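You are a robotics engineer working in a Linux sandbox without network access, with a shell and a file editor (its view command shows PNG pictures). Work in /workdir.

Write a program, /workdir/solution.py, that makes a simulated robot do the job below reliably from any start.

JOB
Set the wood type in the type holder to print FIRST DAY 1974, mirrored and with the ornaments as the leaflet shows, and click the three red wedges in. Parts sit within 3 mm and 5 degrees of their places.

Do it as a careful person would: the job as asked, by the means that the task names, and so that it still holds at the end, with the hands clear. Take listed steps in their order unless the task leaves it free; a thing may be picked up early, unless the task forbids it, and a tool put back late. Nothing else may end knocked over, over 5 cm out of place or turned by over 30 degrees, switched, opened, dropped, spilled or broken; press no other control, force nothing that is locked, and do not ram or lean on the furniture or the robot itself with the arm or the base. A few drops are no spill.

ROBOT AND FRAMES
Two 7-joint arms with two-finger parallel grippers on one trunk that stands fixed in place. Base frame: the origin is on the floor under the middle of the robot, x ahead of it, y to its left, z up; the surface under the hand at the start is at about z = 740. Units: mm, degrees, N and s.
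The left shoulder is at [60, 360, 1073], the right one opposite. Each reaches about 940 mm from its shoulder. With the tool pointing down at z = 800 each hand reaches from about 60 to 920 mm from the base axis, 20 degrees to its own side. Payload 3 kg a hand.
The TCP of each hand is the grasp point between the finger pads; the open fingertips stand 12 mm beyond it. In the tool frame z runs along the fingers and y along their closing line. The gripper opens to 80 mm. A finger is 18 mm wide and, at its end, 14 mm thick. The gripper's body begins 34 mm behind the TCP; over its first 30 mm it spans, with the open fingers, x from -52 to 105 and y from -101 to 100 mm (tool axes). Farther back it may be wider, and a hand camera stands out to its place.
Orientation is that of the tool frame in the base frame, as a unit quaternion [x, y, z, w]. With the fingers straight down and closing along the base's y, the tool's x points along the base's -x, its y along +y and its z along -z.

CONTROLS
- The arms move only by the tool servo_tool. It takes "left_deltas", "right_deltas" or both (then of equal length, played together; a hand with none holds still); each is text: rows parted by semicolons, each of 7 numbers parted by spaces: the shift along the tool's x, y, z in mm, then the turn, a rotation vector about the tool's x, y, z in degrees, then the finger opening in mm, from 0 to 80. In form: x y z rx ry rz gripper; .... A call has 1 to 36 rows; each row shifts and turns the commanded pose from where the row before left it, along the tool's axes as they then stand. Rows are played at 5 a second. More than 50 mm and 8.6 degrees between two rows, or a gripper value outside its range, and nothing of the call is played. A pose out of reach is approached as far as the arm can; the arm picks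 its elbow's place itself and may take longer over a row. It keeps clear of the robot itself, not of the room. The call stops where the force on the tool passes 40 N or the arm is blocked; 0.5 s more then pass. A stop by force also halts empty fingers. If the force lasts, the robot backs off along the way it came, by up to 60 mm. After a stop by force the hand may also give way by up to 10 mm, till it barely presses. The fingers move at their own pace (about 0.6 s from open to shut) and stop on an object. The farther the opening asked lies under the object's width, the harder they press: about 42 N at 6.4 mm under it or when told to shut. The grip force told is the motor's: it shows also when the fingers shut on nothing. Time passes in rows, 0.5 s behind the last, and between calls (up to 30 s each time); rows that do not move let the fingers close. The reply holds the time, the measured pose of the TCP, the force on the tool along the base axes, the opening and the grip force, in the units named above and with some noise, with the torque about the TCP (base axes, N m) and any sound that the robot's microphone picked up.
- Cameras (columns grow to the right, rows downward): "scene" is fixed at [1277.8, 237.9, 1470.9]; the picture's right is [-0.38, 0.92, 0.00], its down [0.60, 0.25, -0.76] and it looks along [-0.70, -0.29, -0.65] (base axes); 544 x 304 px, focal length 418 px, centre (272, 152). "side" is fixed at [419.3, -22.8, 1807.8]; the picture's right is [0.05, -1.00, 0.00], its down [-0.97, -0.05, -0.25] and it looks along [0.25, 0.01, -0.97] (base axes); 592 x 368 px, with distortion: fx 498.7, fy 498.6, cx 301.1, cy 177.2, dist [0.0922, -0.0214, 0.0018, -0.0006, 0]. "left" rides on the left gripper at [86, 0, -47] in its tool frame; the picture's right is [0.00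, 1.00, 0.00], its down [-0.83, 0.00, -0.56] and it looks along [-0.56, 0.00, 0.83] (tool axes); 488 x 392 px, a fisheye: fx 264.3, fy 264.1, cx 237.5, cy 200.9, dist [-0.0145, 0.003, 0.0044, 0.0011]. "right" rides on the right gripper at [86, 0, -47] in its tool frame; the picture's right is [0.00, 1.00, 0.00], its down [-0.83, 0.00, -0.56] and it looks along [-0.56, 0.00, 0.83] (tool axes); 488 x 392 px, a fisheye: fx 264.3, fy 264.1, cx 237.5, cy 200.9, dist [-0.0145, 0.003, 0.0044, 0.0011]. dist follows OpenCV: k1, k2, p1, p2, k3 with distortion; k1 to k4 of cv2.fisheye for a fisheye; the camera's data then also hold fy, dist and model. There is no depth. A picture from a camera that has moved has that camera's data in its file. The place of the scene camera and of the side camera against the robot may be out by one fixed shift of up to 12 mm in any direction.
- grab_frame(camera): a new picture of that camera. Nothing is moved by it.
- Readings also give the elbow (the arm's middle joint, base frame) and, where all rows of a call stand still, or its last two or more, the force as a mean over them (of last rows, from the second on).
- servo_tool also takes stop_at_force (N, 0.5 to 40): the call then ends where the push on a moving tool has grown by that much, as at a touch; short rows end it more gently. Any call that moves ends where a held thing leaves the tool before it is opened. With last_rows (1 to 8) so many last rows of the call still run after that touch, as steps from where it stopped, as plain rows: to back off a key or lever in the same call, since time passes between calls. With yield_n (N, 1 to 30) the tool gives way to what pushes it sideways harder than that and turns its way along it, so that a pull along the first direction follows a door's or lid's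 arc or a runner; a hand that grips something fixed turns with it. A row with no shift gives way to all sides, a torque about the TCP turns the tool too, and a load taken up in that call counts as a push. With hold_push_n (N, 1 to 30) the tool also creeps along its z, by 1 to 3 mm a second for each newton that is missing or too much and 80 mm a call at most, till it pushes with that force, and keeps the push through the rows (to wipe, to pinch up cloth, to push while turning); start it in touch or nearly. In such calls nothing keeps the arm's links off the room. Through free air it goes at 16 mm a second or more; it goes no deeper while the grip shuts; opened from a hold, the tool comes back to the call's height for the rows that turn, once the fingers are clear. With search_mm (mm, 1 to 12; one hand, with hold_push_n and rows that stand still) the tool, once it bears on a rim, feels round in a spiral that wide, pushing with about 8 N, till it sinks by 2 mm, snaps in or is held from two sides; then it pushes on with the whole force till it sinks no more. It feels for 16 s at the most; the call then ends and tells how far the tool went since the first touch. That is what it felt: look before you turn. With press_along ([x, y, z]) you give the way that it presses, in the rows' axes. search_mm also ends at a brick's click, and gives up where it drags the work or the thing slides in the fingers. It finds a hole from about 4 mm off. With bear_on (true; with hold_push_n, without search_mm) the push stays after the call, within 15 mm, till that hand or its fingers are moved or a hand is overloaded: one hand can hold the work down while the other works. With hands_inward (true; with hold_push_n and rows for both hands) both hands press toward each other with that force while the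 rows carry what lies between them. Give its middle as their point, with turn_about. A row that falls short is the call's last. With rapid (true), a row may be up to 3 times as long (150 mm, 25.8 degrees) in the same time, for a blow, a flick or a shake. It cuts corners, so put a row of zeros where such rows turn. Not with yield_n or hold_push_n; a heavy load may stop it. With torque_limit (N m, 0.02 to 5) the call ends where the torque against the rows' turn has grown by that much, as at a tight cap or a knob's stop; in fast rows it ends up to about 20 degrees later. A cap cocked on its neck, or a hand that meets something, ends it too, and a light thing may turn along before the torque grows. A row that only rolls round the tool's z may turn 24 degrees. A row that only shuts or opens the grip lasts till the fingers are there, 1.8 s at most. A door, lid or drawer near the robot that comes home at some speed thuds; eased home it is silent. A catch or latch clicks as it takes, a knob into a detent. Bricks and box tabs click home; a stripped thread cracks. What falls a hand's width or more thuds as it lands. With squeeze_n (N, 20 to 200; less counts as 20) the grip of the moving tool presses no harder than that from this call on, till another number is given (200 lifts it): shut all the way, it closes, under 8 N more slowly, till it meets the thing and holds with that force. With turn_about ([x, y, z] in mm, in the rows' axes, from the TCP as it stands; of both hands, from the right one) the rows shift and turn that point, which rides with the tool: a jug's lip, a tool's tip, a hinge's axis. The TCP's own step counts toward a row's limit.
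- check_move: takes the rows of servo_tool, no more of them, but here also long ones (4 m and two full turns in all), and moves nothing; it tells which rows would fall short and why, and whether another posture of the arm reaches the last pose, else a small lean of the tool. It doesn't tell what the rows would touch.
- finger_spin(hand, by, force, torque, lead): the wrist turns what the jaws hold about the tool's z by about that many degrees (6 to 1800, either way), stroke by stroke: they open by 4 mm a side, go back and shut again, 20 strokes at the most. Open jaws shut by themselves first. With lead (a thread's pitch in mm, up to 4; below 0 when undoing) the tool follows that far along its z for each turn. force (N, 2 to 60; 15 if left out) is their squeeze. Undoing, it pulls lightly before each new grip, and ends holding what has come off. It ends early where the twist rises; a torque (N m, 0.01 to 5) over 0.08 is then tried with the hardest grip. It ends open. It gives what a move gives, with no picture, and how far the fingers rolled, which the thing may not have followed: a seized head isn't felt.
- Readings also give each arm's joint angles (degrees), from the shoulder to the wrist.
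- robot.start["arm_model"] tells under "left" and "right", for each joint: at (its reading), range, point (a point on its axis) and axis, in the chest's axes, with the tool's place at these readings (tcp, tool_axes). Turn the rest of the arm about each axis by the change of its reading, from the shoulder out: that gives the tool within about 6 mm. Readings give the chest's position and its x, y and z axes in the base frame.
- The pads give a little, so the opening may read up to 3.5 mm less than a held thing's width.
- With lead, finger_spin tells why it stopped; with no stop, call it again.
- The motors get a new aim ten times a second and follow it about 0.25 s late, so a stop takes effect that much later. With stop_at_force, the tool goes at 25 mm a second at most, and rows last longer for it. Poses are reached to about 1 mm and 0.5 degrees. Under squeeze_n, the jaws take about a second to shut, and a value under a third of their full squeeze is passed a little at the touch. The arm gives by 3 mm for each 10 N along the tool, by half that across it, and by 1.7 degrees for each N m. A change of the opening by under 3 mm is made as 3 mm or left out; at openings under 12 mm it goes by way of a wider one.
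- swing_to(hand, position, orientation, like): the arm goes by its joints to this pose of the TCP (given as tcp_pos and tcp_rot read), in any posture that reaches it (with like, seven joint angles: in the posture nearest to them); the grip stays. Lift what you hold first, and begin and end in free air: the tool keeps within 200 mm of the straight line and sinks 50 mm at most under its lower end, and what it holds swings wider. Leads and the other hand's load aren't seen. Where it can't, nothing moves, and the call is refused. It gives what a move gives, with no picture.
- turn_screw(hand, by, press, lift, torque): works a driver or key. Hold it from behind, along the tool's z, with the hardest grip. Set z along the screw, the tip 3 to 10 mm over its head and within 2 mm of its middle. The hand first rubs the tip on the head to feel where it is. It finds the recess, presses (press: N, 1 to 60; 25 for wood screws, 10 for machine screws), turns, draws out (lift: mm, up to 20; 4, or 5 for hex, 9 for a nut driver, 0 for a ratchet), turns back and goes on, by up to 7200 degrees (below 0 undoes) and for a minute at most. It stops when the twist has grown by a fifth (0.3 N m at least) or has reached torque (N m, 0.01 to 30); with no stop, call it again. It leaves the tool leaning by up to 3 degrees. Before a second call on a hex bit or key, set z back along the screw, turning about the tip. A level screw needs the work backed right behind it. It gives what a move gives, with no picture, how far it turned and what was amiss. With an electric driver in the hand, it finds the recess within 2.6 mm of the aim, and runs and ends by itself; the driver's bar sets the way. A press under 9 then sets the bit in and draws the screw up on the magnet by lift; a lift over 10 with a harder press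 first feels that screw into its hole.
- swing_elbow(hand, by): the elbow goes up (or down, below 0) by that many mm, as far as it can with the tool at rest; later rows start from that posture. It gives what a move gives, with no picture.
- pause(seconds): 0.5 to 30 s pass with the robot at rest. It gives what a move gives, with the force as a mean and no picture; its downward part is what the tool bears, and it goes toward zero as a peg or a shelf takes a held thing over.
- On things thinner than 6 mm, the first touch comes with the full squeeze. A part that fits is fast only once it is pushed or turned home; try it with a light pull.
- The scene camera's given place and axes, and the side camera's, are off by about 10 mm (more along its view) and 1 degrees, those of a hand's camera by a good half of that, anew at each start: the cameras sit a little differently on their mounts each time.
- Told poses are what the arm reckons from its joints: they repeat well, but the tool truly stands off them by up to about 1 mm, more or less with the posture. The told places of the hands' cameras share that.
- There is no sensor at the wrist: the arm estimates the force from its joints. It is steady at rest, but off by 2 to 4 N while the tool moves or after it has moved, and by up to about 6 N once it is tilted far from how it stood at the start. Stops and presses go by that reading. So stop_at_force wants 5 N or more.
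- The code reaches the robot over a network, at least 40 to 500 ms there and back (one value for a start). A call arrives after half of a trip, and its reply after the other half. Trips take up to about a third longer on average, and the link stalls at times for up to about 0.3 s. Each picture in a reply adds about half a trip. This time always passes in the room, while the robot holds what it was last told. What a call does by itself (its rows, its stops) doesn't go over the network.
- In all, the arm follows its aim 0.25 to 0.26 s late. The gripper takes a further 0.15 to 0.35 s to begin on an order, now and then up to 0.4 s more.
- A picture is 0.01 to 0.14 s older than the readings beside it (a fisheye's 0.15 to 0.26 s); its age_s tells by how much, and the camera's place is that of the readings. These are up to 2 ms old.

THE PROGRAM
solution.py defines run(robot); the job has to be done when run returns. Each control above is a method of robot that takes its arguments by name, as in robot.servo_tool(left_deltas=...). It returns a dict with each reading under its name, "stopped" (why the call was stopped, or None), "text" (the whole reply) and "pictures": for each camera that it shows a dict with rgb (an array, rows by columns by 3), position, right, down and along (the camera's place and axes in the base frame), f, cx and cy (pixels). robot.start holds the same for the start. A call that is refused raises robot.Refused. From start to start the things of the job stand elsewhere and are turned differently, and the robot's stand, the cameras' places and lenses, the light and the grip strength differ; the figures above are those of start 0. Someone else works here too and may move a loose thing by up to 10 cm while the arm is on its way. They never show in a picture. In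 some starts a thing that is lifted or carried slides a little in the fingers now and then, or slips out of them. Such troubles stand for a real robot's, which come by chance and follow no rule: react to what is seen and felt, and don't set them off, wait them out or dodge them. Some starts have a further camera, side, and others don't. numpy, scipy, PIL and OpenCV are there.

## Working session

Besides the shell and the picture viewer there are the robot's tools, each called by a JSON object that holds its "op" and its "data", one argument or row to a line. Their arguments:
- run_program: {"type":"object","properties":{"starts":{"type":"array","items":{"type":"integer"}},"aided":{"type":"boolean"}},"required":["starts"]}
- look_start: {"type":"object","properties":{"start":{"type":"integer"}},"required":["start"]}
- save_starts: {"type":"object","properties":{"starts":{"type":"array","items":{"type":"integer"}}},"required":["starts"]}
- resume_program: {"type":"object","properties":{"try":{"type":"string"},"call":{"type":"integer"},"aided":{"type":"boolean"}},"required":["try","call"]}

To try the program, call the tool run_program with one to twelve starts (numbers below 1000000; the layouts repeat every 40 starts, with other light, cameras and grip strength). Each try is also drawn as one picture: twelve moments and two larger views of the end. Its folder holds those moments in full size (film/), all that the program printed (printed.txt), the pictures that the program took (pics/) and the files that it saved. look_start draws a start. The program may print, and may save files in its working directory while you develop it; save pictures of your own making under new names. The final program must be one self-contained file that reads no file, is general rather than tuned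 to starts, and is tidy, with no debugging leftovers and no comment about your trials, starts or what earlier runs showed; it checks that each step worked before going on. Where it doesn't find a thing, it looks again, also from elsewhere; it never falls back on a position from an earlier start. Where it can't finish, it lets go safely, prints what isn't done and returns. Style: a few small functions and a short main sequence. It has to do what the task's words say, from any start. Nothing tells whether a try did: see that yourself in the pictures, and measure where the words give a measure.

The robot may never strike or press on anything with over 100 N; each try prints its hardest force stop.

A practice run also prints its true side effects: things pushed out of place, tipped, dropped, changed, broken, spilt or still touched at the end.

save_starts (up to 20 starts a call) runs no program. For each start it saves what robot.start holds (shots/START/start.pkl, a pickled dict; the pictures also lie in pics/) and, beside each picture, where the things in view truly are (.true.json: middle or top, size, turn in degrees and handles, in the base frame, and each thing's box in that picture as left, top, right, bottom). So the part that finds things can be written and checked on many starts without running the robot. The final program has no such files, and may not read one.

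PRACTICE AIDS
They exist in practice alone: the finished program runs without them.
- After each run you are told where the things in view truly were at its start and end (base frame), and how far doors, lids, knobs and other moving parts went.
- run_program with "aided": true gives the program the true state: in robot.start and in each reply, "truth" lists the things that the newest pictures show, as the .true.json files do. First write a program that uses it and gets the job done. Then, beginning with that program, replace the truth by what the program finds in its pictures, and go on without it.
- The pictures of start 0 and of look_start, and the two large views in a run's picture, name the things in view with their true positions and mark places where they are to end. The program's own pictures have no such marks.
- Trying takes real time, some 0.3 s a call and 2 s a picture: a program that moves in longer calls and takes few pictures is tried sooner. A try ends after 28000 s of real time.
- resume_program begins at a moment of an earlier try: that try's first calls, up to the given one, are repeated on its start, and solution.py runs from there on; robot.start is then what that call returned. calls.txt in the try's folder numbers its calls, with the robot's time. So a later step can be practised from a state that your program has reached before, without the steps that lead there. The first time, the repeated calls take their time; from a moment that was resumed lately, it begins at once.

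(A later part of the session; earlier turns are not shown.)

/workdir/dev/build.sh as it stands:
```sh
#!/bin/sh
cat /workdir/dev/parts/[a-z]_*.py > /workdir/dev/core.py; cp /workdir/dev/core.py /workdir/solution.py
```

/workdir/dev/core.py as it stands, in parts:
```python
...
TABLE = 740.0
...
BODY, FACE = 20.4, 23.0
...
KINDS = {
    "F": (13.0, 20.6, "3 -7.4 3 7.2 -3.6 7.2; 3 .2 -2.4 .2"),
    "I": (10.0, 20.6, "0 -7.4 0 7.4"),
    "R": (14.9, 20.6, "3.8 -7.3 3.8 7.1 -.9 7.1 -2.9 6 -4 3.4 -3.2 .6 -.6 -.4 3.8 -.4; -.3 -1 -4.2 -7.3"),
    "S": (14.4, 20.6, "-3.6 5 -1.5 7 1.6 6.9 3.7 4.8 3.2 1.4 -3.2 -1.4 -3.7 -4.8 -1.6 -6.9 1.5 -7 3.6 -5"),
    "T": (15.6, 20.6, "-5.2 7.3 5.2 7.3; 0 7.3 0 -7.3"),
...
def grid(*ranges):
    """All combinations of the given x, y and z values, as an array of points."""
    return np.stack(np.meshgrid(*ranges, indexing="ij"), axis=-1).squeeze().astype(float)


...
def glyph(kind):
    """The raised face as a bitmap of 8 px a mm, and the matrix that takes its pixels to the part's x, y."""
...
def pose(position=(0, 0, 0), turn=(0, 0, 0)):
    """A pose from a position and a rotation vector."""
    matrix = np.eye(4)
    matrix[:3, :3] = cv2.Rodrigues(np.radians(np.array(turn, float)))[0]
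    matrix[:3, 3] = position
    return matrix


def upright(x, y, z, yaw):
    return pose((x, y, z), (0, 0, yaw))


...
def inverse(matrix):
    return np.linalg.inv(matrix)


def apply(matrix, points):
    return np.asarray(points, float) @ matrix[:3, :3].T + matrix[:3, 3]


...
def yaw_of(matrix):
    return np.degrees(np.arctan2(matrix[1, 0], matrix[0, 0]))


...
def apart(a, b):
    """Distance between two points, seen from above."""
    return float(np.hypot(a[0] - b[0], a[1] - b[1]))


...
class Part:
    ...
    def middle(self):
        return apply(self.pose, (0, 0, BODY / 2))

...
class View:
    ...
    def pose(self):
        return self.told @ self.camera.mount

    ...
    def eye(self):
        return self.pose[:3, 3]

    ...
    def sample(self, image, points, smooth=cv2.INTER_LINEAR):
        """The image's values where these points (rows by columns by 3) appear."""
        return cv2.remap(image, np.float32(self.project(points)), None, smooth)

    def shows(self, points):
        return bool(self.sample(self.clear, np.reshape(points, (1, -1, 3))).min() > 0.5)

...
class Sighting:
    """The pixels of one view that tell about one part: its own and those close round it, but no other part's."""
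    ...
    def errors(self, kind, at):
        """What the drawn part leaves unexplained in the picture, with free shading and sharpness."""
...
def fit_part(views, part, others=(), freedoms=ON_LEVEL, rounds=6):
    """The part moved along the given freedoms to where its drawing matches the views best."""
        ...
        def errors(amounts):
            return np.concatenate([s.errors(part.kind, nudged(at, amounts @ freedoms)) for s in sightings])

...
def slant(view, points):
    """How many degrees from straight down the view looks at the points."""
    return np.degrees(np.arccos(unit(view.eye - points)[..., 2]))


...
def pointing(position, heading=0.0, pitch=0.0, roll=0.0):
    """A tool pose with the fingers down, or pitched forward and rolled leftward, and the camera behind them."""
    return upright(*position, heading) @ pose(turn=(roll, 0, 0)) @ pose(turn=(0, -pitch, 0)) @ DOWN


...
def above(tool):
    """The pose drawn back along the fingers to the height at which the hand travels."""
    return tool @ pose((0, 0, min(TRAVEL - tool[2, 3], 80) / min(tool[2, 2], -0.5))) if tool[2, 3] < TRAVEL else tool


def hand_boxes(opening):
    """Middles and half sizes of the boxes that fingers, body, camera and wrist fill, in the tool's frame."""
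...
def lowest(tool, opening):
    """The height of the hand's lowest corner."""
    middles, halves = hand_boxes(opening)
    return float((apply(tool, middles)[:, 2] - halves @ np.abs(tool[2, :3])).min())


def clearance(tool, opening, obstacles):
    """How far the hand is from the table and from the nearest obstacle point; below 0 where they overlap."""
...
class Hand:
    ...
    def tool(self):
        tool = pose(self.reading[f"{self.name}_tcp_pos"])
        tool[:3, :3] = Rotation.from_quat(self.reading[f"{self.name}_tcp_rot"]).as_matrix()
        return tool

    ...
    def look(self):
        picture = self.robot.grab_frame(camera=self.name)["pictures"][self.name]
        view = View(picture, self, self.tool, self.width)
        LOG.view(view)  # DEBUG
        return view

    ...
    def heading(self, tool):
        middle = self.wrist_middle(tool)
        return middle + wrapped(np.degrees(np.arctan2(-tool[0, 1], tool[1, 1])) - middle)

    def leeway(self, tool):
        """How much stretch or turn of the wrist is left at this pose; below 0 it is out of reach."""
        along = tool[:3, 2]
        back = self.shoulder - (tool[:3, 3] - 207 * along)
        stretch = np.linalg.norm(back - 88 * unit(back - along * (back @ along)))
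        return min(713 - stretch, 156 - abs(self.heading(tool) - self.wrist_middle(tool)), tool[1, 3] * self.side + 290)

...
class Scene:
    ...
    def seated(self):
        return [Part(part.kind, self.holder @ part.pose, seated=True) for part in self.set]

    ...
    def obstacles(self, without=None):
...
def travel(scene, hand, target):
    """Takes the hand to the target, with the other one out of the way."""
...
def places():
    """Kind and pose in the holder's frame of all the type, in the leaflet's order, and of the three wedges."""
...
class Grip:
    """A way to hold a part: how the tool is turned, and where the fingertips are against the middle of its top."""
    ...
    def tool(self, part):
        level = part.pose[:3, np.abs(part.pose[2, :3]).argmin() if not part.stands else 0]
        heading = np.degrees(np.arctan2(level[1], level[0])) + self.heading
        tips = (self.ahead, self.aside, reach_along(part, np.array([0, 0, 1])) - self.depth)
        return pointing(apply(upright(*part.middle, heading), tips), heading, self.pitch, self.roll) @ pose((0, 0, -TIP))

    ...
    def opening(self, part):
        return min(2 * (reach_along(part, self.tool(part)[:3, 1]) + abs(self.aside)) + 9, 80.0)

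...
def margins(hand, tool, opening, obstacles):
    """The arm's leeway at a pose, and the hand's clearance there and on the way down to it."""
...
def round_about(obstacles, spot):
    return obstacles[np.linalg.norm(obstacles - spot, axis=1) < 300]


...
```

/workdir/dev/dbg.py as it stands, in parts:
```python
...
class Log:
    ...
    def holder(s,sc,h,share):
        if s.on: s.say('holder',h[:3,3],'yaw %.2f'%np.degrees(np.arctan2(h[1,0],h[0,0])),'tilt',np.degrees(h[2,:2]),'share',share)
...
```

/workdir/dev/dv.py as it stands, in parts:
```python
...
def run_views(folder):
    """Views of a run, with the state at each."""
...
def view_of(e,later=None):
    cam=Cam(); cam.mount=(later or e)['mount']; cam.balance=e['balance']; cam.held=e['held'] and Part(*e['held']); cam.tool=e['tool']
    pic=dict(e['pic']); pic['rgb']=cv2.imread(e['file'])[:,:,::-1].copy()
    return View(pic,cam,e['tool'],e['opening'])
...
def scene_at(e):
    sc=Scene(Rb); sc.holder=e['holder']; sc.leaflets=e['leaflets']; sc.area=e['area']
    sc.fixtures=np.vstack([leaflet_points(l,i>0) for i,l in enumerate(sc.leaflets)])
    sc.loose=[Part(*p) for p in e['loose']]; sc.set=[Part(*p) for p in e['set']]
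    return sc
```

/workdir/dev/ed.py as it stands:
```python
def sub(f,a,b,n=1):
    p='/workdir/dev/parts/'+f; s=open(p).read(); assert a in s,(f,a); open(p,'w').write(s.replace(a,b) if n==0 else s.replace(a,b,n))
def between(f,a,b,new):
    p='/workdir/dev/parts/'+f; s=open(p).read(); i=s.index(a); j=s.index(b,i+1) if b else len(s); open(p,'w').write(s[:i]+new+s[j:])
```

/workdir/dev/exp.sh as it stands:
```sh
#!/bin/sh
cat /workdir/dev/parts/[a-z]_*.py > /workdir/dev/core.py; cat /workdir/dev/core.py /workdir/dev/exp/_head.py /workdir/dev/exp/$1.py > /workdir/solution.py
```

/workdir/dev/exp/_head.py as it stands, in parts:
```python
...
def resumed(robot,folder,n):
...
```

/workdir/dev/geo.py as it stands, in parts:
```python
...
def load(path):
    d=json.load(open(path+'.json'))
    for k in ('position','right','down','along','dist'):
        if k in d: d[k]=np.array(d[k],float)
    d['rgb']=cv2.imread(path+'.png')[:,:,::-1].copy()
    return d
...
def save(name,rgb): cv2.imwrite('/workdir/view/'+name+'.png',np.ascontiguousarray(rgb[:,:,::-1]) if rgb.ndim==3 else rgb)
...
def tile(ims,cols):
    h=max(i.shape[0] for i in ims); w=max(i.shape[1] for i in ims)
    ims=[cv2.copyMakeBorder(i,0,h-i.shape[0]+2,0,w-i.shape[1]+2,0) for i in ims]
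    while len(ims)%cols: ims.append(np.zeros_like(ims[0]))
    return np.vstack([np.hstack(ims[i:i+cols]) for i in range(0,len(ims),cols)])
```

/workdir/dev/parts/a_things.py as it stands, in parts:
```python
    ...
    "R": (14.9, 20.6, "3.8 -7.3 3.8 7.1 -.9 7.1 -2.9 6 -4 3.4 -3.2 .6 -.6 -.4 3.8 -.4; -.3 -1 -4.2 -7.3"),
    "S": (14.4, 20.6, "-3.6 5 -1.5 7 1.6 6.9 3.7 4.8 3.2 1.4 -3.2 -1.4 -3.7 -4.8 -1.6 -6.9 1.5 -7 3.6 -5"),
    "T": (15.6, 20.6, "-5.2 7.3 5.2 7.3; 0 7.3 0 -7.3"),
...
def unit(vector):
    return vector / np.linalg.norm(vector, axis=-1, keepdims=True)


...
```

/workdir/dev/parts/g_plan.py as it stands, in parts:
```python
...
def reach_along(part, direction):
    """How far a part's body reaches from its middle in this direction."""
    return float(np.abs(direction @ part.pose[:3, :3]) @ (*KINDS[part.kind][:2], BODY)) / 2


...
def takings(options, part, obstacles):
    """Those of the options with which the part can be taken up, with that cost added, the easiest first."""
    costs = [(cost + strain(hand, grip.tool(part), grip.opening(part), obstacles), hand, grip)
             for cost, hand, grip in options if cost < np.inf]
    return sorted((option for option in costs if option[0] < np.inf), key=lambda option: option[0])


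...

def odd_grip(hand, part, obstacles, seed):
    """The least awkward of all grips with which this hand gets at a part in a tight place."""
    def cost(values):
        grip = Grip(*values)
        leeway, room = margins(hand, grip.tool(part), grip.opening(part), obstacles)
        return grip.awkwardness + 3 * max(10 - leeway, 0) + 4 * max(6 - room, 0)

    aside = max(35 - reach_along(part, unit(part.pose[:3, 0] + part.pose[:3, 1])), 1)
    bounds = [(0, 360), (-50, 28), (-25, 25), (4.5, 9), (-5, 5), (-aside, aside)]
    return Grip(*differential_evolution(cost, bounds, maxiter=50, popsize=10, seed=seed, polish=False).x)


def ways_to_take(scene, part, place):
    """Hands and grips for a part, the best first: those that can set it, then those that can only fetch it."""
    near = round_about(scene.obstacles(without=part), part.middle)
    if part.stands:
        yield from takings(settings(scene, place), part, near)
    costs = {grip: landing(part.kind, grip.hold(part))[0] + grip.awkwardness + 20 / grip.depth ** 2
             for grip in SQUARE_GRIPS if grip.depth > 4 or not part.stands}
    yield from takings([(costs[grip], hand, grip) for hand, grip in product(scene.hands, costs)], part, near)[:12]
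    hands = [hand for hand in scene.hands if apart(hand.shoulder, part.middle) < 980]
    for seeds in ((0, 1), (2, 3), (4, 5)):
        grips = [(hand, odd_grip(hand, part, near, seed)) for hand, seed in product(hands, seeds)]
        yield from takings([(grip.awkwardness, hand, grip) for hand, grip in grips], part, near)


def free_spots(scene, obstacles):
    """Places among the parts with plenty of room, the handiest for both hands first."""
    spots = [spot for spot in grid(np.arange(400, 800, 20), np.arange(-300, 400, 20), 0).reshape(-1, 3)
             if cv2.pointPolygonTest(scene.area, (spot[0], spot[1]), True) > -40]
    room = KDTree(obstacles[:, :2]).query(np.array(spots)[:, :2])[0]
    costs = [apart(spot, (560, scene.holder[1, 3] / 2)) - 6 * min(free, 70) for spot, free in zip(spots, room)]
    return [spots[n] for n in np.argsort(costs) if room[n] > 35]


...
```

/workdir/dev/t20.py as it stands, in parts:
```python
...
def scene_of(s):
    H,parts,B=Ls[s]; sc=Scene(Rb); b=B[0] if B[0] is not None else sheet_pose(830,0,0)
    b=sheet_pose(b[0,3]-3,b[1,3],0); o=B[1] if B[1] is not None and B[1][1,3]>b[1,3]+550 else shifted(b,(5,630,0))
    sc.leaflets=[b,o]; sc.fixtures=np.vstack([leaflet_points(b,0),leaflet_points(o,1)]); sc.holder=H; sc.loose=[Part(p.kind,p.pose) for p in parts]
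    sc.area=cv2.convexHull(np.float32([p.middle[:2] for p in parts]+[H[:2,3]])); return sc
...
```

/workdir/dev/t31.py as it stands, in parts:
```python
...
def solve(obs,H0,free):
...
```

```bash
cd /workdir/runs && cat 022_start3/debug.txt | cut -c1-600
```

```text
 348 [[ -1.   -0.    0.  349.3]
 [ -0.    1.    0.  497.9]
 [ -0.    0.   -1.  981.9]
 [  0.    0.    0.    1. ]] [-5.7, -36.6, -22.0, 165.3, -17.0, 50.4, -12.6]
 348 approach A left Grip(heading=270, pitch=-10, roll=0, depth=7.5, ahead=0, aside=0.0)
 349 check 27 left hand would fall short: row 17, 18, 19, 20, 21, 22, 23, 24, 25 (row 17: the arm would meet the other arm; short by 18.0 mm and 5.0 degrees; no clear posture reaches the last pose from here)
 349 approach A left Grip(heading=90, pitch=10, roll=0, depth=7.5, ahead=0, aside=0.0)
 350 check 17 left hand would fall short: row 11, 12, 13, 14, 15 (row 11: the arm would meet the other arm; short by 22.0 mm and 1.0 degrees; no clear posture reaches the last pose from here)
 350 approach A left Grip(heading=270, pitch=-10, roll=0, depth=5, ahead=0, aside=0.0)
 350 check 26 left hand would fall short: row 17, 18, 19, 20, 21, 22, 23, 24, 25 (row 17: the arm would meet the other arm; short by 18.0 mm and 5.0 degrees; no clear posture reaches the last pose from here)
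 350 approach A left Grip(heading=90, pitch=10, roll=0, depth=5, ahead=0, aside=0.0)
 351 check 16 left hand would fall short: row 11, 12, 13, 14, 15 (row 11: the arm would meet the other arm; short by 43.0 mm and 1.0 degrees; no clear posture reaches the last pose from here)
 351 approach A left Grip(heading=270, pitch=-20, roll=0, depth=7.5, ahead=0, aside=0.0)
 351 check 27 left hand would fall short: row 16, 17, 18, 19, 20, 21, 22, 23 (row 16: the arm would meet the other arm; short by 15.0 mm and 5.0 degrees; no clear posture reaches the last pose from here)
 351 approach A left Grip(heading=270, pitch=-20, roll=0, depth=5, ahead=0, aside=0.0)
 352 check 27 left hand would fall short: row 16, 17, 18, 19, 20, 21, 22, 23 (row 16: the arm would meet the other arm; short by 15.0 mm and 5.0 degrees; no clear posture reaches the last pose from here)
 352 approach A right Grip(heading=270, pitch=-20, roll=0, depth=7.5, ahead=0, aside=0.0)
 352 check 13 right hand would fall short: row 4 (row 4: the arm is stretched; short by 9.0 mm and 7.0 degrees; another posture of the arm reaches the last pose)
 352 approach A right Grip(heading=270, pitch=-20, roll=0, depth=5, ahead=0, aside=0.0)
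 352 check 13 right hand would fall short: row 4 (row 4: the arm is stretched; short by 9.0 mm and 7.0 degrees; another posture of the arm reaches the last pose)
 352 approach A right Grip(heading=180, pitch=23, roll=0, depth=7.5, ahead=-5, aside=0.0)
 353   move r [792.31  -7.89 810.  ] hd 76 err [ 0.29 -0.31 -0.9 ] w 29.7 F [ 2.4 -0.7 -0.7] t 408.10  
```

```bash
cd /workdir/dev && cat > t51.py <<'E'
from dv import *
Ls=pickle.load(open('layouts.pkl','rb'))
acc={}
for run,s in (('020_start7',7),('020_start33',33),('020_start11',11),('020_start3',3),('021_start33',33),('021_start3',3)):
    L=run_views('/workdir/runs/'+run)
    for e in L:
        if not e['loose'] or e['holder'] is None: continue
        v=None
        for kind in ('S','I','star','waves'):
            for t in [p for p in Ls[s][1] if p.kind==kind]:
                m=[Part(*p) for p in e['loose'] if p[0]==kind and apart(p[1][:3,3],t.pose[:3,3])<4]
                if not m: continue
                v=v or view_of(e)
                if np.linalg.norm(v.eye-t.middle)>175 or slant(v,t.middle)>52 or not v.shows(t.corners): continue
                f=fit_part([v],Part(kind,t.pose),[Part(*p) for p in e['loose'] if apart(p[1][:3,3],t.pose[:3,3])>8])
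                if f.misfit>.2: continue
                r=28 if kind=='waves' else 13
                g=apply(f.pose,grid(np.linspace(-r,r,260),np.linspace(-r,r,260),FACE-.3)).transpose(1,0,2)[::-1]
                im=v.sample(v.wood,g,cv2.INTER_CUBIC); acc.setdefault(kind,[]).append(im/np.percentile(im,95))
ims=[]
for k,a in acc.items():
    print(k,len(a)); m=np.mean(a,0)
    for x in (m,m[::-1,::-1],.5+(m-m[::-1,::-1])): ims.append(np.dstack([np.uint8(np.clip(x*230,0,255))]*3))
    for x in a[:2]: ims.append(np.dstack([np.uint8(np.clip(x*230,0,255))]*3))
    ims+= [np.zeros_like(ims[0])]*(-len(ims)%5)
save('a',tile(ims,5))
E
time python3 t51.py
```

```text
S 10
I 10
star 16
real	0m13.746s
user	0m13.119s
sys	0m0.498s
```

View /workdir/view/a.png

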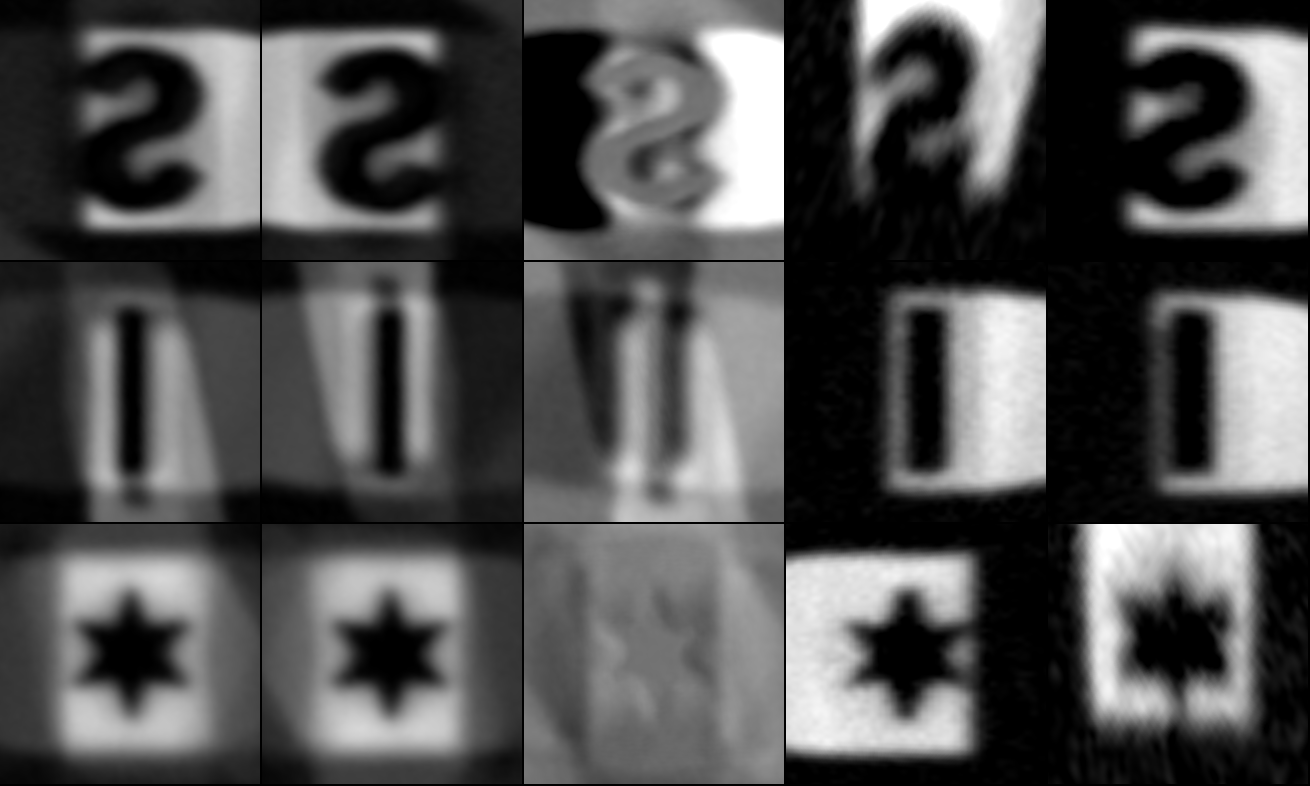

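```bash
cd /workdir/dev && cat > t52.py <<'E'
from dv import *
import core
Ls=pickle.load(open('layouts.pkl','rb'))
data=[]
for run,s in (('020_start7',7),('020_start33',33),('020_start11',11),('020_start3',3),('021_start33',33),('021_start3',3)):
    L=run_views('/workdir/runs/'+run)
    for e in L:
        if not e['loose'] or e['holder'] is None: continue
        t=[p for p in Ls[s][1] if p.kind=='S'][0]
        m=[Part(*p) for p in e['loose'] if p[0]=='S' and apart(p[1][:3,3],t.pose[:3,3])<4]
        if not m: continue
        v=view_of(e)
        if np.linalg.norm(v.eye-t.middle)>200 or slant(v,t.middle)>52 or not v.shows(t.corners): continue
        oth=[Part(*p) for p in e['loose'] if apart(p[1][:3,3],t.pose[:3,3])>8]
        f=fit_part([v],Part('S',t.pose),oth)
        d=apply(inverse(f.pose),v.eye)
        print(run,e['n'],d,'%.3f'%f.misfit)
        if f.misfit<.2: data.append((Sighting(v,f,oth),f))
p0=np.array("-3.6 5 -2.7 6.3 -1.5 7 0 7.2 1.6 6.9 2.9 6.1 3.7 4.8 3.8 3 3.2 1.4 1.6 .5 0 0 -1.6 -.5 -3.2 -1.4 -3.8 -3 -3.7 -4.8 -2.9 -6.1 -1.6 -6.9 0 -7.2 1.5 -7 2.7 -6.3 3.6 -5".split(),float).reshape(-1,2)
def setS(p):
    KINDS['S']=(14.4,20.6,' '.join('%.3f'%x for x in p.ravel())); glyph.cache_clear()
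def res(p,data):
    setS(p); return np.concatenate([s.errors('S',f.pose) for s,f in data])
def fit(data):
  p=p0.copy()
  for it in range(5):
    r=res(p,data); J=[]
    for i in range(p.size):
        d=np.zeros(p.size); d[i]=.35; J.append((res(p+d.reshape(-1,2),data)-res(p-d.reshape(-1,2),data))/.7)
    J=np.array(J); p=p-np.linalg.solve(J@J.T+1.0*np.eye(p.size),J@r+0.3*(p-p0).ravel()).reshape(-1,2)
  print('rms',res(p0,data).std(),res(p,data).std(),'flipped',res(-p[::-1],data).std())
  print('per view',[(round(float(res(p,[d]).std()),3),round(float(res(-p[::-1],[d]).std()),3)) for d in data])
  print(np.c_[p,p+p[::-1]][:11])
a=[d for d in data if apply(inverse(d[1].pose),d[0].patch.eye)[0]>0]; b=[d for d in data if d not in a]
print(len(a),len(b))
for D in (data,a,b):
    if D: fit(D)
E
time python3 t52.py
```

```text
020_start7 30 [ 47.73 126.08 118.45] 0.076
020_start7 39 [ 90.99  -2.13 119.63] 0.098
020_start7 41 [ 90.61  -0.95 121.24] 0.100
020_start33 39 [ 75.08   0.45 100.66] 0.075
020_start11 40 [-93.03   2.41 124.17] 0.083
020_start3 30 [ 94.37  -5.3  115.81] 0.099
020_start3 45 [ 85.94   3.28 116.38] 0.112
021_start33 39 [75.2   0.57 99.9 ] 0.073
021_start3 30 [ 93.74  -4.22 114.73] 0.096
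021_start3 46 [ 86.71   2.81 115.56] 0.102
9 1
rms 0.09667862165487241 0.06924481682421711 flipped 0.07940770886142356
per view [(0.08, 0.082), (0.075, 0.076), (0.076, 0.081), (0.058, 0.068), (0.062, 0.059), (0.066, 0.08), (0.081, 0.099), (0.056, 0.065), (0.07, 0.087), (0.074, 0.095)]
[[-3.13  3.98  0.23 -0.18]
 [-3.05  6.75  0.79  1.45]
 [-1.46  6.33 -0.04 -0.47]
 [-0.22  7.35 -0.67  0.3 ]
 [ 1.92  6.8   0.08  1.09]
 [ 2.47  5.55 -0.33 -0.63]
 [ 3.77  4.91 -0.28  0.54]
 [ 3.89  3.31  0.84 -0.06]
 [ 3.15  0.79 -0.04  0.78]
 [ 1.63 -0.06  0.58 -1.26]
 [ 0.71  0.87  1.43  1.74]]
rms 0.09743338440412906 0.06982281564260773 flipped 0.0821848428428607
per view [(0.08, 0.082), (0.075, 0.077), (0.077, 0.081), (0.057, 0.067), (0.068, 0.083), (0.08, 0.102), (0.056, 0.066), (0.071, 0.088), (0.073, 0.096)]
[[-3.14  4.01  0.22 -0.13]
 [-2.96  6.93  0.92  1.65]
 [-1.61  6.49 -0.17 -0.3 ]
 [ 0.01  7.35 -0.34  0.29]
 [ 2.25  6.58  0.58  0.67]
 [ 2.4   5.36 -0.43 -0.9 ]
 [ 3.77  5.16 -0.53  1.  ]
 [ 3.87  2.99  0.87 -0.54]
 [ 3.26  1.01  0.22  1.06]
 [ 1.34 -0.21  0.22 -1.37]
 [ 0.79  0.93  1.58  1.87]]
rms 0.08857566404930299 0.05503608743607638 flipped 0.06939889702085521
per view [(0.055, 0.069)]
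[[-3.21  4.24  0.08  0.45]
 [-2.82  6.33  0.38  0.01]
 [-1.45  6.81 -0.11  0.45]
 [ 0.07  7.27  0.04  0.17]
 [ 1.46  6.49 -0.03 -0.17]
 [ 3.05  6.02  0.51  0.32]
 [ 3.57  4.85 -0.01  0.06]
 [ 2.93  3.01 -0.65  0.04]
 [ 3.57  0.8   0.16 -0.3 ]
 [ 1.81 -0.27  0.23 -1.07]
 [-0.11  0.62 -0.21  1.24]]
real	0m20.162s
user	0m21.679s
sys	0m0.172s
```

```bash
cd /workdir/dev && cat > exp/e8.py <<'E'

def run(robot):
    scene=resumed(robot,'021_start3',56)
    scene.set.append(places()[5])
    hand=scene.hands[0]
    hand.opening=30
    waves=[p for p in scene.loose if p.kind=='waves'][0]
    for spot in (scene.seated[3].middle,waves.middle):
        for hd in (90,45,0,-45,-90,-135,-180):
            t=pointing(apply(upright(*spot[:2],0,hd),(80,0,797)),hd)
            if hand.leeway(t)>0 and clearance(t,30,scene.fixtures)>8:
                try:
                    travel(scene,hand,t); hand.look()
                except Setback as s: LOG.say(s)
E
sh exp.sh e8
```

```text
(no output)
```

{"op": "resume_program", "data": {
  "try": "021_start3",
  "call": 243
}}

```text
start 3: the program ran to its end; ended at 447 s after 23 calls; force stops 0; side effects: none; picture: runs/023_start3/film.png
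truly, at the start (base frame, mm): type holder middle [725.0, 140.0, 751.0], turned -90.0 degrees; letter f type middle [641.0, 35.0, 752.0], turned -77.0 degrees; letter i type middle [854.0, 59.0, 752.0], turned -138.0 degrees; letter r type middle [851.0, 344.0, 752.0], turned 64.0 degrees; letter s type middle [624.0, -54.0, 752.0], turned 138.0 degrees; letter t type middle [614.0, 151.0, 752.0], turned -142.0 degrees; letter d type middle [669.0, -66.0, 752.0], turned -75.0 degrees; letter a type middle [799.0, 21.0, 752.0], turned -104.0 degrees; letter y type middle [565.0, 186.0, 752.0], turned -40.0 degrees; post horn type middle [786.0, 299.0, 752.0], turned -62.0 degrees; star type middle [628.0, 396.0, 752.0], turned -101.0 degrees; figure one type middle [803.0, -39.0, 752.0], turned -47.0 degrees; figure nine type middle [521.0, 242.0, 752.0], turned -122.0 degrees; figure seven type middle [621.0, 355.0, 752.0], turned 11.0 degrees; figure four type middle [838.0, 223.0, 752.0], turned 67.0 degrees; star type middle [649.0, 285.0, 752.0], turned -70.0 degrees
truly, at the end (base frame, mm): type holder middle [725.0, 140.0, 751.0], turned -90.0 degrees; letter f type middle [758.0, 83.0, 762.0], turned -90.0 degrees; letter i type middle [759.0, 94.0, 762.0], turned -90.0 degrees; letter r type middle [759.0, 107.0, 762.0], turned -90.0 degrees; letter s type middle [758.0, 122.0, 762.0], turned 90.0 degrees; letter t type middle [759.0, 137.0, 762.0], turned -90.0 degrees; letter d type middle [725.0, 77.0, 762.0], turned -90.0 degrees; letter a type middle [799.0, 21.0, 752.0], turned -104.0 degrees; letter y type middle [565.0, 186.0, 752.0], turned -40.0 degrees; post horn type middle [786.0, 299.0, 752.0], turned -62.0 degrees; star type middle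 [628.0, 396.0, 752.0], turned -101.0 degrees; figure one type middle [803.0, -39.0, 752.0], turned -47.0 degrees; figure nine type middle [521.0, 242.0, 752.0], turned -122.0 degrees; figure seven type middle [621.0, 355.0, 752.0], turned 11.0 degrees; figure four type middle [838.0, 223.0, 752.0], turned 67.0 degrees; star type middle [649.0, 285.0, 752.0], turned -70.0 degrees
```

```bash
cd /workdir/dev && cat > t53.py <<'E'
from dv import *
L=run_views('/workdir/runs/023_start3'); sc=scene_at(L[0])
waves=[p for p in sc.loose if p.kind=='waves'][0]; S=sc.seated[3]
ims=[]
for part,r in ((S,12),(waves,29)):
    acc=[]; ref=None
    for e in L:
        v=view_of(e)
        if apart(v.eye,part.middle)>20: continue
        at=part.pose
        g=apply(at,grid(np.linspace(-r,r,400),np.linspace(-r,r,400),FACE)).transpose(1,0,2)[::-1]
        im=v.sample(v.wood,g,cv2.INTER_CUBIC); im/=np.percentile(im,90)
        if ref is None: ref=im
        W=np.eye(2,3,dtype=np.float32); _,W=cv2.findTransformECC(cv2.GaussianBlur(ref,(0,0),3),cv2.GaussianBlur(im,(0,0),3),W,cv2.MOTION_EUCLIDEAN)
        acc.append(cv2.warpAffine(im,W,(400,400),flags=cv2.INTER_LINEAR|cv2.WARP_INVERSE_MAP,borderMode=cv2.BORDER_REPLICATE))
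    print(len(acc)); m=np.mean(acc,0); f=np.ascontiguousarray(m[::-1,::-1])
    mask=np.zeros((400,400),np.uint8); mask[50:-50,95:-95]=1
    W=np.eye(2,3,dtype=np.float32); _,W=cv2.findTransformECC(m,f,W,cv2.MOTION_EUCLIDEAN,(3,100,1e-5),mask,5); print(W)
    f=cv2.warpAffine(f,W,(400,400),flags=cv2.INTER_LINEAR|cv2.WARP_INVERSE_MAP)
    for x in (m,f): ims.append(np.dstack([np.uint8(np.clip(x*230,0,255))]*3))
    ims.append(np.uint8(np.clip(np.dstack([m,f,f])*230,0,255)))
save('a',tile(ims,3))
E
time python3 t53.py
```

```text
5
[[  1.    -0.    33.67]
 [  0.     1.   -13.37]]
6
[[  1.    -0.   -13.13]
 [  0.     1.     5.21]]
real	0m1.337s
user	0m1.497s
sys	0m0.108s
```

View /workdir/view/a.png

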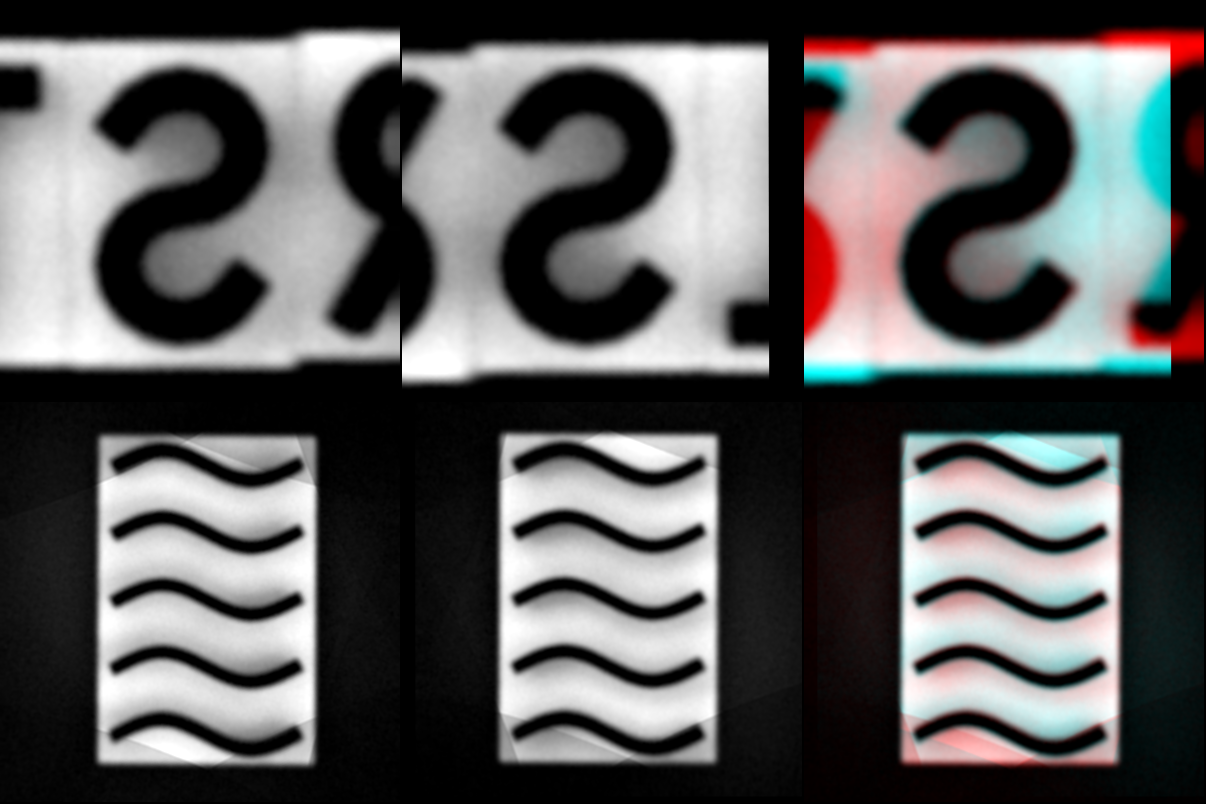

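```bash
cd /workdir/dev && sh build.sh && cat > t54.py <<'E'
from t20 import *
sc=scene_of(16); p=[p for p in sc.loose if p.kind=='F'][0]; near=round_about(sc.obstacles(without=p),p.middle)
print(p.middle,yaw_of(p.pose),sc.leaflets[0][:3,3],len(near))
G=sorted((Grip(h,pi,r,6,-pi/8,a) for h,pi,r,a in product(range(0,360,10),range(-64,30,8),range(-32,33,8),(0,12,-12,24,-24))),key=lambda g:g.awkwardness)
hand=sc.hands[1]; t=time.time(); n=0
for i,g in enumerate(G):
    m=margins(hand,g.tool(p),g.opening(p),near)
    if m[0]>0 and m[1]>1.5:
        print(i,g,'abs heading %.0f'%hand.heading(g.tool(p)),np.array(m),'%.1f'%g.awkwardness,'%.0fs'%(time.time()-t)); n+=1
        if n>25: break
print(time.time()-t)
E
python3 t54.py
```

```text
[ 919.  -168.   750.2] 40.0 [829.95  76.95 745.2 ] 1449
10.483468770980835
```

```bash
cd /workdir/dev && cat > t54.py <<'E'
from t20 import *
sc=scene_of(16); p=[p for p in sc.loose if p.kind=='F'][0]; near=round_about(sc.obstacles(without=p),p.middle)
print([(q.kind,q.middle[:2]) for q in sc.loose if apart(q.middle,p.middle)<200], sc.holder[:3,3])
G=sorted((Grip(h,pi,r,6,-pi/8,a) for h,pi,r,a in product(range(0,360,10),range(-64,30,8),range(-32,33,8),(0,12,-12,24,-24))),key=lambda g:g.awkwardness)
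hand=sc.hands[1]; out=[]
for i,g in enumerate(G):
    m=margins(hand,g.tool(p),g.opening(p),near)
    if m[0]>-30: out.append((m[1],m[0],i))
for c,l,i in sorted(out)[::-1][:25]: print(G[i],'abs heading %.0f'%hand.heading(G[i].tool(p)),'l %.0f c %.1f'%(l,c))
E
python3 t54.py; ls /workdir/runs | grep _start16; ls /workdir/shots/16/pics
```

```text
[('F', array([ 919., -168.])), ('S', array([787., -83.]))] [675.  90. 762.]
Grip(heading=200, pitch=-40, roll=0, depth=6, ahead=5.0, aside=12) abs heading -120 l -25 c 8.6
Grip(heading=190, pitch=-48, roll=0, depth=6, ahead=6.0, aside=0) abs heading 230 l -19 c 5.9
Grip(heading=190, pitch=-48, roll=0, depth=6, ahead=6.0, aside=12) abs heading 230 l -20 c 5.9
Grip(heading=200, pitch=-48, roll=0, depth=6, ahead=6.0, aside=12) abs heading -120 l -20 c 5.9
Grip(heading=190, pitch=-48, roll=0, depth=6, ahead=6.0, aside=24) abs heading 230 l -20 c 5.9
Grip(heading=200, pitch=-48, roll=0, depth=6, ahead=6.0, aside=0) abs heading -120 l -21 c 5.9
Grip(heading=210, pitch=-48, roll=0, depth=6, ahead=6.0, aside=0) abs heading -110 l -28 c 5.9
Grip(heading=200, pitch=-48, roll=0, depth=6, ahead=6.0, aside=24) abs heading -120 l -28 c 5.9
Grip(heading=30, pitch=24, roll=-8, depth=6, ahead=-3.0, aside=0) abs heading 70 l -27 c 5.3
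Grip(heading=40, pitch=24, roll=-8, depth=6, ahead=-3.0, aside=12) abs heading 80 l -26 c 4.7
Grip(heading=30, pitch=24, roll=-8, depth=6, ahead=-3.0, aside=12) abs heading 70 l -17 c 4.5
Grip(heading=190, pitch=-40, roll=-8, depth=6, ahead=5.0, aside=0) abs heading 230 l -19 c 4.3
Grip(heading=200, pitch=-40, roll=-8, depth=6, ahead=5.0, aside=0) abs heading -120 l -30 c 4.3
Grip(heading=200, pitch=-40, roll=0, depth=6, ahead=5.0, aside=0) abs heading -120 l -21 c 3.9
Grip(heading=50, pitch=24, roll=-8, depth=6, ahead=-3.0, aside=24) abs heading 90 l -26 c 3.3
Grip(heading=190, pitch=-40, roll=0, depth=6, ahead=5.0, aside=0) abs heading 230 l -19 c 3.1
Grip(heading=190, pitch=-40, roll=0, depth=6, ahead=5.0, aside=12) abs heading 230 l -19 c 3.1
Grip(heading=190, pitch=-40, roll=0, depth=6, ahead=5.0, aside=24) abs heading 230 l -20 c 3.1
Grip(heading=50, pitch=16, roll=-16, depth=6, ahead=-2.0, aside=0) abs heading 90 l -28 c 3.1
Grip(heading=180, pitch=-48, roll=-8, depth=6, ahead=6.0, aside=0) abs heading 220 l -9 c 2.9
Grip(heading=190, pitch=-48, roll=-8, depth=6, ahead=6.0, aside=0) abs heading 230 l -20 c 2.9
Grip(heading=200, pitch=-48, roll=-8, depth=6, ahead=6.0, aside=0) abs heading -120 l -22 c 2.9
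Grip(heading=30, pitch=24, roll=0, depth=6, ahead=-3.0, aside=24) abs heading 70 l -26 c 2.9
Grip(heading=190, pitch=-40, roll=-8, depth=6, ahead=5.0, aside=-12) abs heading 230 l -18 c 2.7
Grip(heading=190, pitch=-40, roll=-8, depth=6, ahead=5.0, aside=12) abs heading 230 l -22 c 2.7
008_start16
000_left.json
000_left.png
000_left.true.json
000_right.json
000_right.png
000_right.true.json
000_scene.json
000_scene.png
000_scene.true.json
000_side.json
000_side.png
000_side.true.json
```

View /workdir/shots/16/pics/000_scene.png

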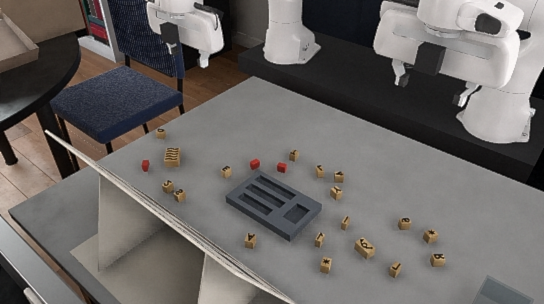

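```bash
cd /workdir/dev && cat > t54.py <<'E'
from t20 import *
sc=scene_of(16); p=[p for p in sc.loose if p.kind=='F'][0]; near=round_about(sc.obstacles(without=p),p.middle)
hand=sc.hands[1]
def why(g):
    tool=g.tool(p); middles, halves = hand_boxes(g.opening(p)); out=[]
    for at in (tool,above(tool)):
        pts=(near-at[:3,3])@at[:3,:3]; gaps=np.abs(pts[:,None]-middles)-halves
        d=np.linalg.norm(np.maximum(gaps,0),axis=2)+np.minimum(gaps.max(axis=2),0); i,j=np.unravel_index(d.argmin(),d.shape)
        out.append('%s low %.0f pt %s leeway %.0f'%(d.min(0).round(),lowest(at,g.opening(p))-TABLE,pts[i].round(),hand.leeway(at)))
    return out
for L in (5,0,-5):
  for lo,hi in ((0,130),(130,260)):
    def cost(v):
        g=Grip(*v); l,c=margins(hand,g.tool(p),g.opening(p),near); return 3*max(L-l,0)-c
    r=differential_evolution(cost,[(lo,hi),(-60,30),(-30,30),(4.5,9),(-7,7),(-27,27)],maxiter=60,popsize=12,seed=1,polish=False)
    g=Grip(*r.x); print(L,r.x,-r.fun,why(g))
E
python3 t54.py
```

```text
5 [ 22.57  28.   -11.06   4.56  -6.85  17.68] 2.0982205149057442 ['[12.  3.  5.  2. 28.] low 2 pt [-50.  24. -44.] leeway 5', '[25. 38. 40. 26. 64.] low 46 pt [-27.  48.  29.] leeway 34']
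5 [166.39 -51.23 -10.97   4.5    6.97   2.88] -0.4365421830348666 ['[37. 19. -0. 40. 56.] low -0 pt [ 33. -66. -36.] leeway 7', '[45. 55. 72. 68. 99.] low 46 pt [ 17. -66.  43.] leeway 5']
0 [24.92 27.69 -9.13  4.6  -6.99 18.02] 3.477655316692335 ['[14.  6.  7.  4. 29.] low 3 pt [-56.  21. -47.] leeway 0', '[28. 40. 41. 27. 63.] low 47 pt [-73.   2. -16.] leeway 27']
0 [171.37 -49.49 -10.37   4.5    6.98  -0.82] 1.7889595619095076 ['[38. 21.  2. 34. 56.] low 2 pt [ 35. -63. -34.] leeway 2', '[ 46.  54.  70.  60. 109.] low 48 pt [ 19. -65.  43.] leeway 0']
-5 [23.12 27.01 -7.85  4.62 -6.97 14.17] 5.179472795404672 ['[19.  7.  5.  5. 26.] low 5 pt [-35.  45. -29.] leeway -5', '[26. 37. 39. 24. 60.] low 49 pt [-71.   9. -19.] leeway 21']
-5 [176.14 -47.77  -9.6    4.52   6.97  -0.63] 4.060375604854244 ['[39. 23.  4. 31. 55.] low 4 pt [ 29. -65. -30.] leeway -3', '[ 48.  55.  69.  54. 116.] low 50 pt [ 22. -66.  42.] leeway -5']
```

```bash
cd /workdir/dev && python3 - <<'E'
from ed import *
between('g_plan.py','def odd_grip','def ways_to_take','''def odd_grip(hand, part, obstacles, heading):
    """The least awkward grip round this heading with which the hand gets at a part in a tight place."""
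    def cost(values):
        grip = Grip(*values)
        leeway, room = margins(hand, grip.tool(part), grip.opening(part), obstacles)
        return grip.awkwardness + max(10 - leeway, 0) + 3 * max(6 - room, 0) + 20 * max(2 - leeway, 2.5 - room, 0)

    aside = max(35 - reach_along(part, unit(part.pose[:3, 0] + part.pose[:3, 1])), 1)
    bounds = [(heading - 45, heading + 45), (-52, 28), (-25, 25), (4.5, 9), (-7, 7), (-aside, aside)]
    return Grip(*differential_evolution(cost, bounds, maxiter=45, popsize=8, seed=heading, polish=False).x.tolist())


''')
between('g_plan.py','    for seeds in ((0, 1)','def free_spots','''    for headings in ((0, 90, 180, 270), (45, 135, 225, 315)):
        grips = [(hand, odd_grip(hand, part, near, heading)) for hand, heading in product(hands, headings)]
        yield from takings([(grip.awkwardness, hand, grip) for hand, grip in grips], part, near)


''')
sub('a_things.py','''"-3.6 5 -1.5 7 1.6 6.9 3.7 4.8 3.2 1.4 -3.2 -1.4 -3.7 -4.8 -1.6 -6.9 1.5 -7 3.6 -5"''','''"-3.3 5 -1.3 6.9 1.6 6.8 3.7 4.2 2.9 1.1 -2.9 -1.1 -3.7 -4.2 -1.6 -6.8 1.3 -6.9 3.3 -5"''')
E
sh build.sh; python3 t20.py 16 2 28 32 3 33; sed -i 's/^p0=.*/print(np.mean([d[1].misfit for d in data])); sys.exit()/' t52.py; python3 t52.py
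```

```text
16 11 4 13s F(h20 p27 r-13 d5 a-7 s8 l2 c2)
2 13 2 1s
28 12 3 2s
32 12 3 1s
3 10 5 32s I(h17 p-22 r-0 d6 a0 s-0 l10 c8)
33 13 2 1s
020_start7 30 [ 48.08 125.82 118.45] 0.083
020_start7 39 [ 90.91  -2.17 119.63] 0.094
020_start7 41 [ 90.59  -1.02 121.24] 0.098
020_start33 39 [ 75.11   0.51 100.66] 0.075
020_start11 40 [-93.03   1.92 124.17] 0.081
020_start3 30 [ 94.31  -5.32 115.81] 0.095
020_start3 45 [ 85.86   2.62 116.38] 0.112
021_start33 39 [75.12  1.01 99.9 ] 0.073
021_start3 30 [ 93.58  -4.2  114.73] 0.096
021_start3 46 [ 86.48   2.77 115.56] 0.102
0.09093249717765912
```

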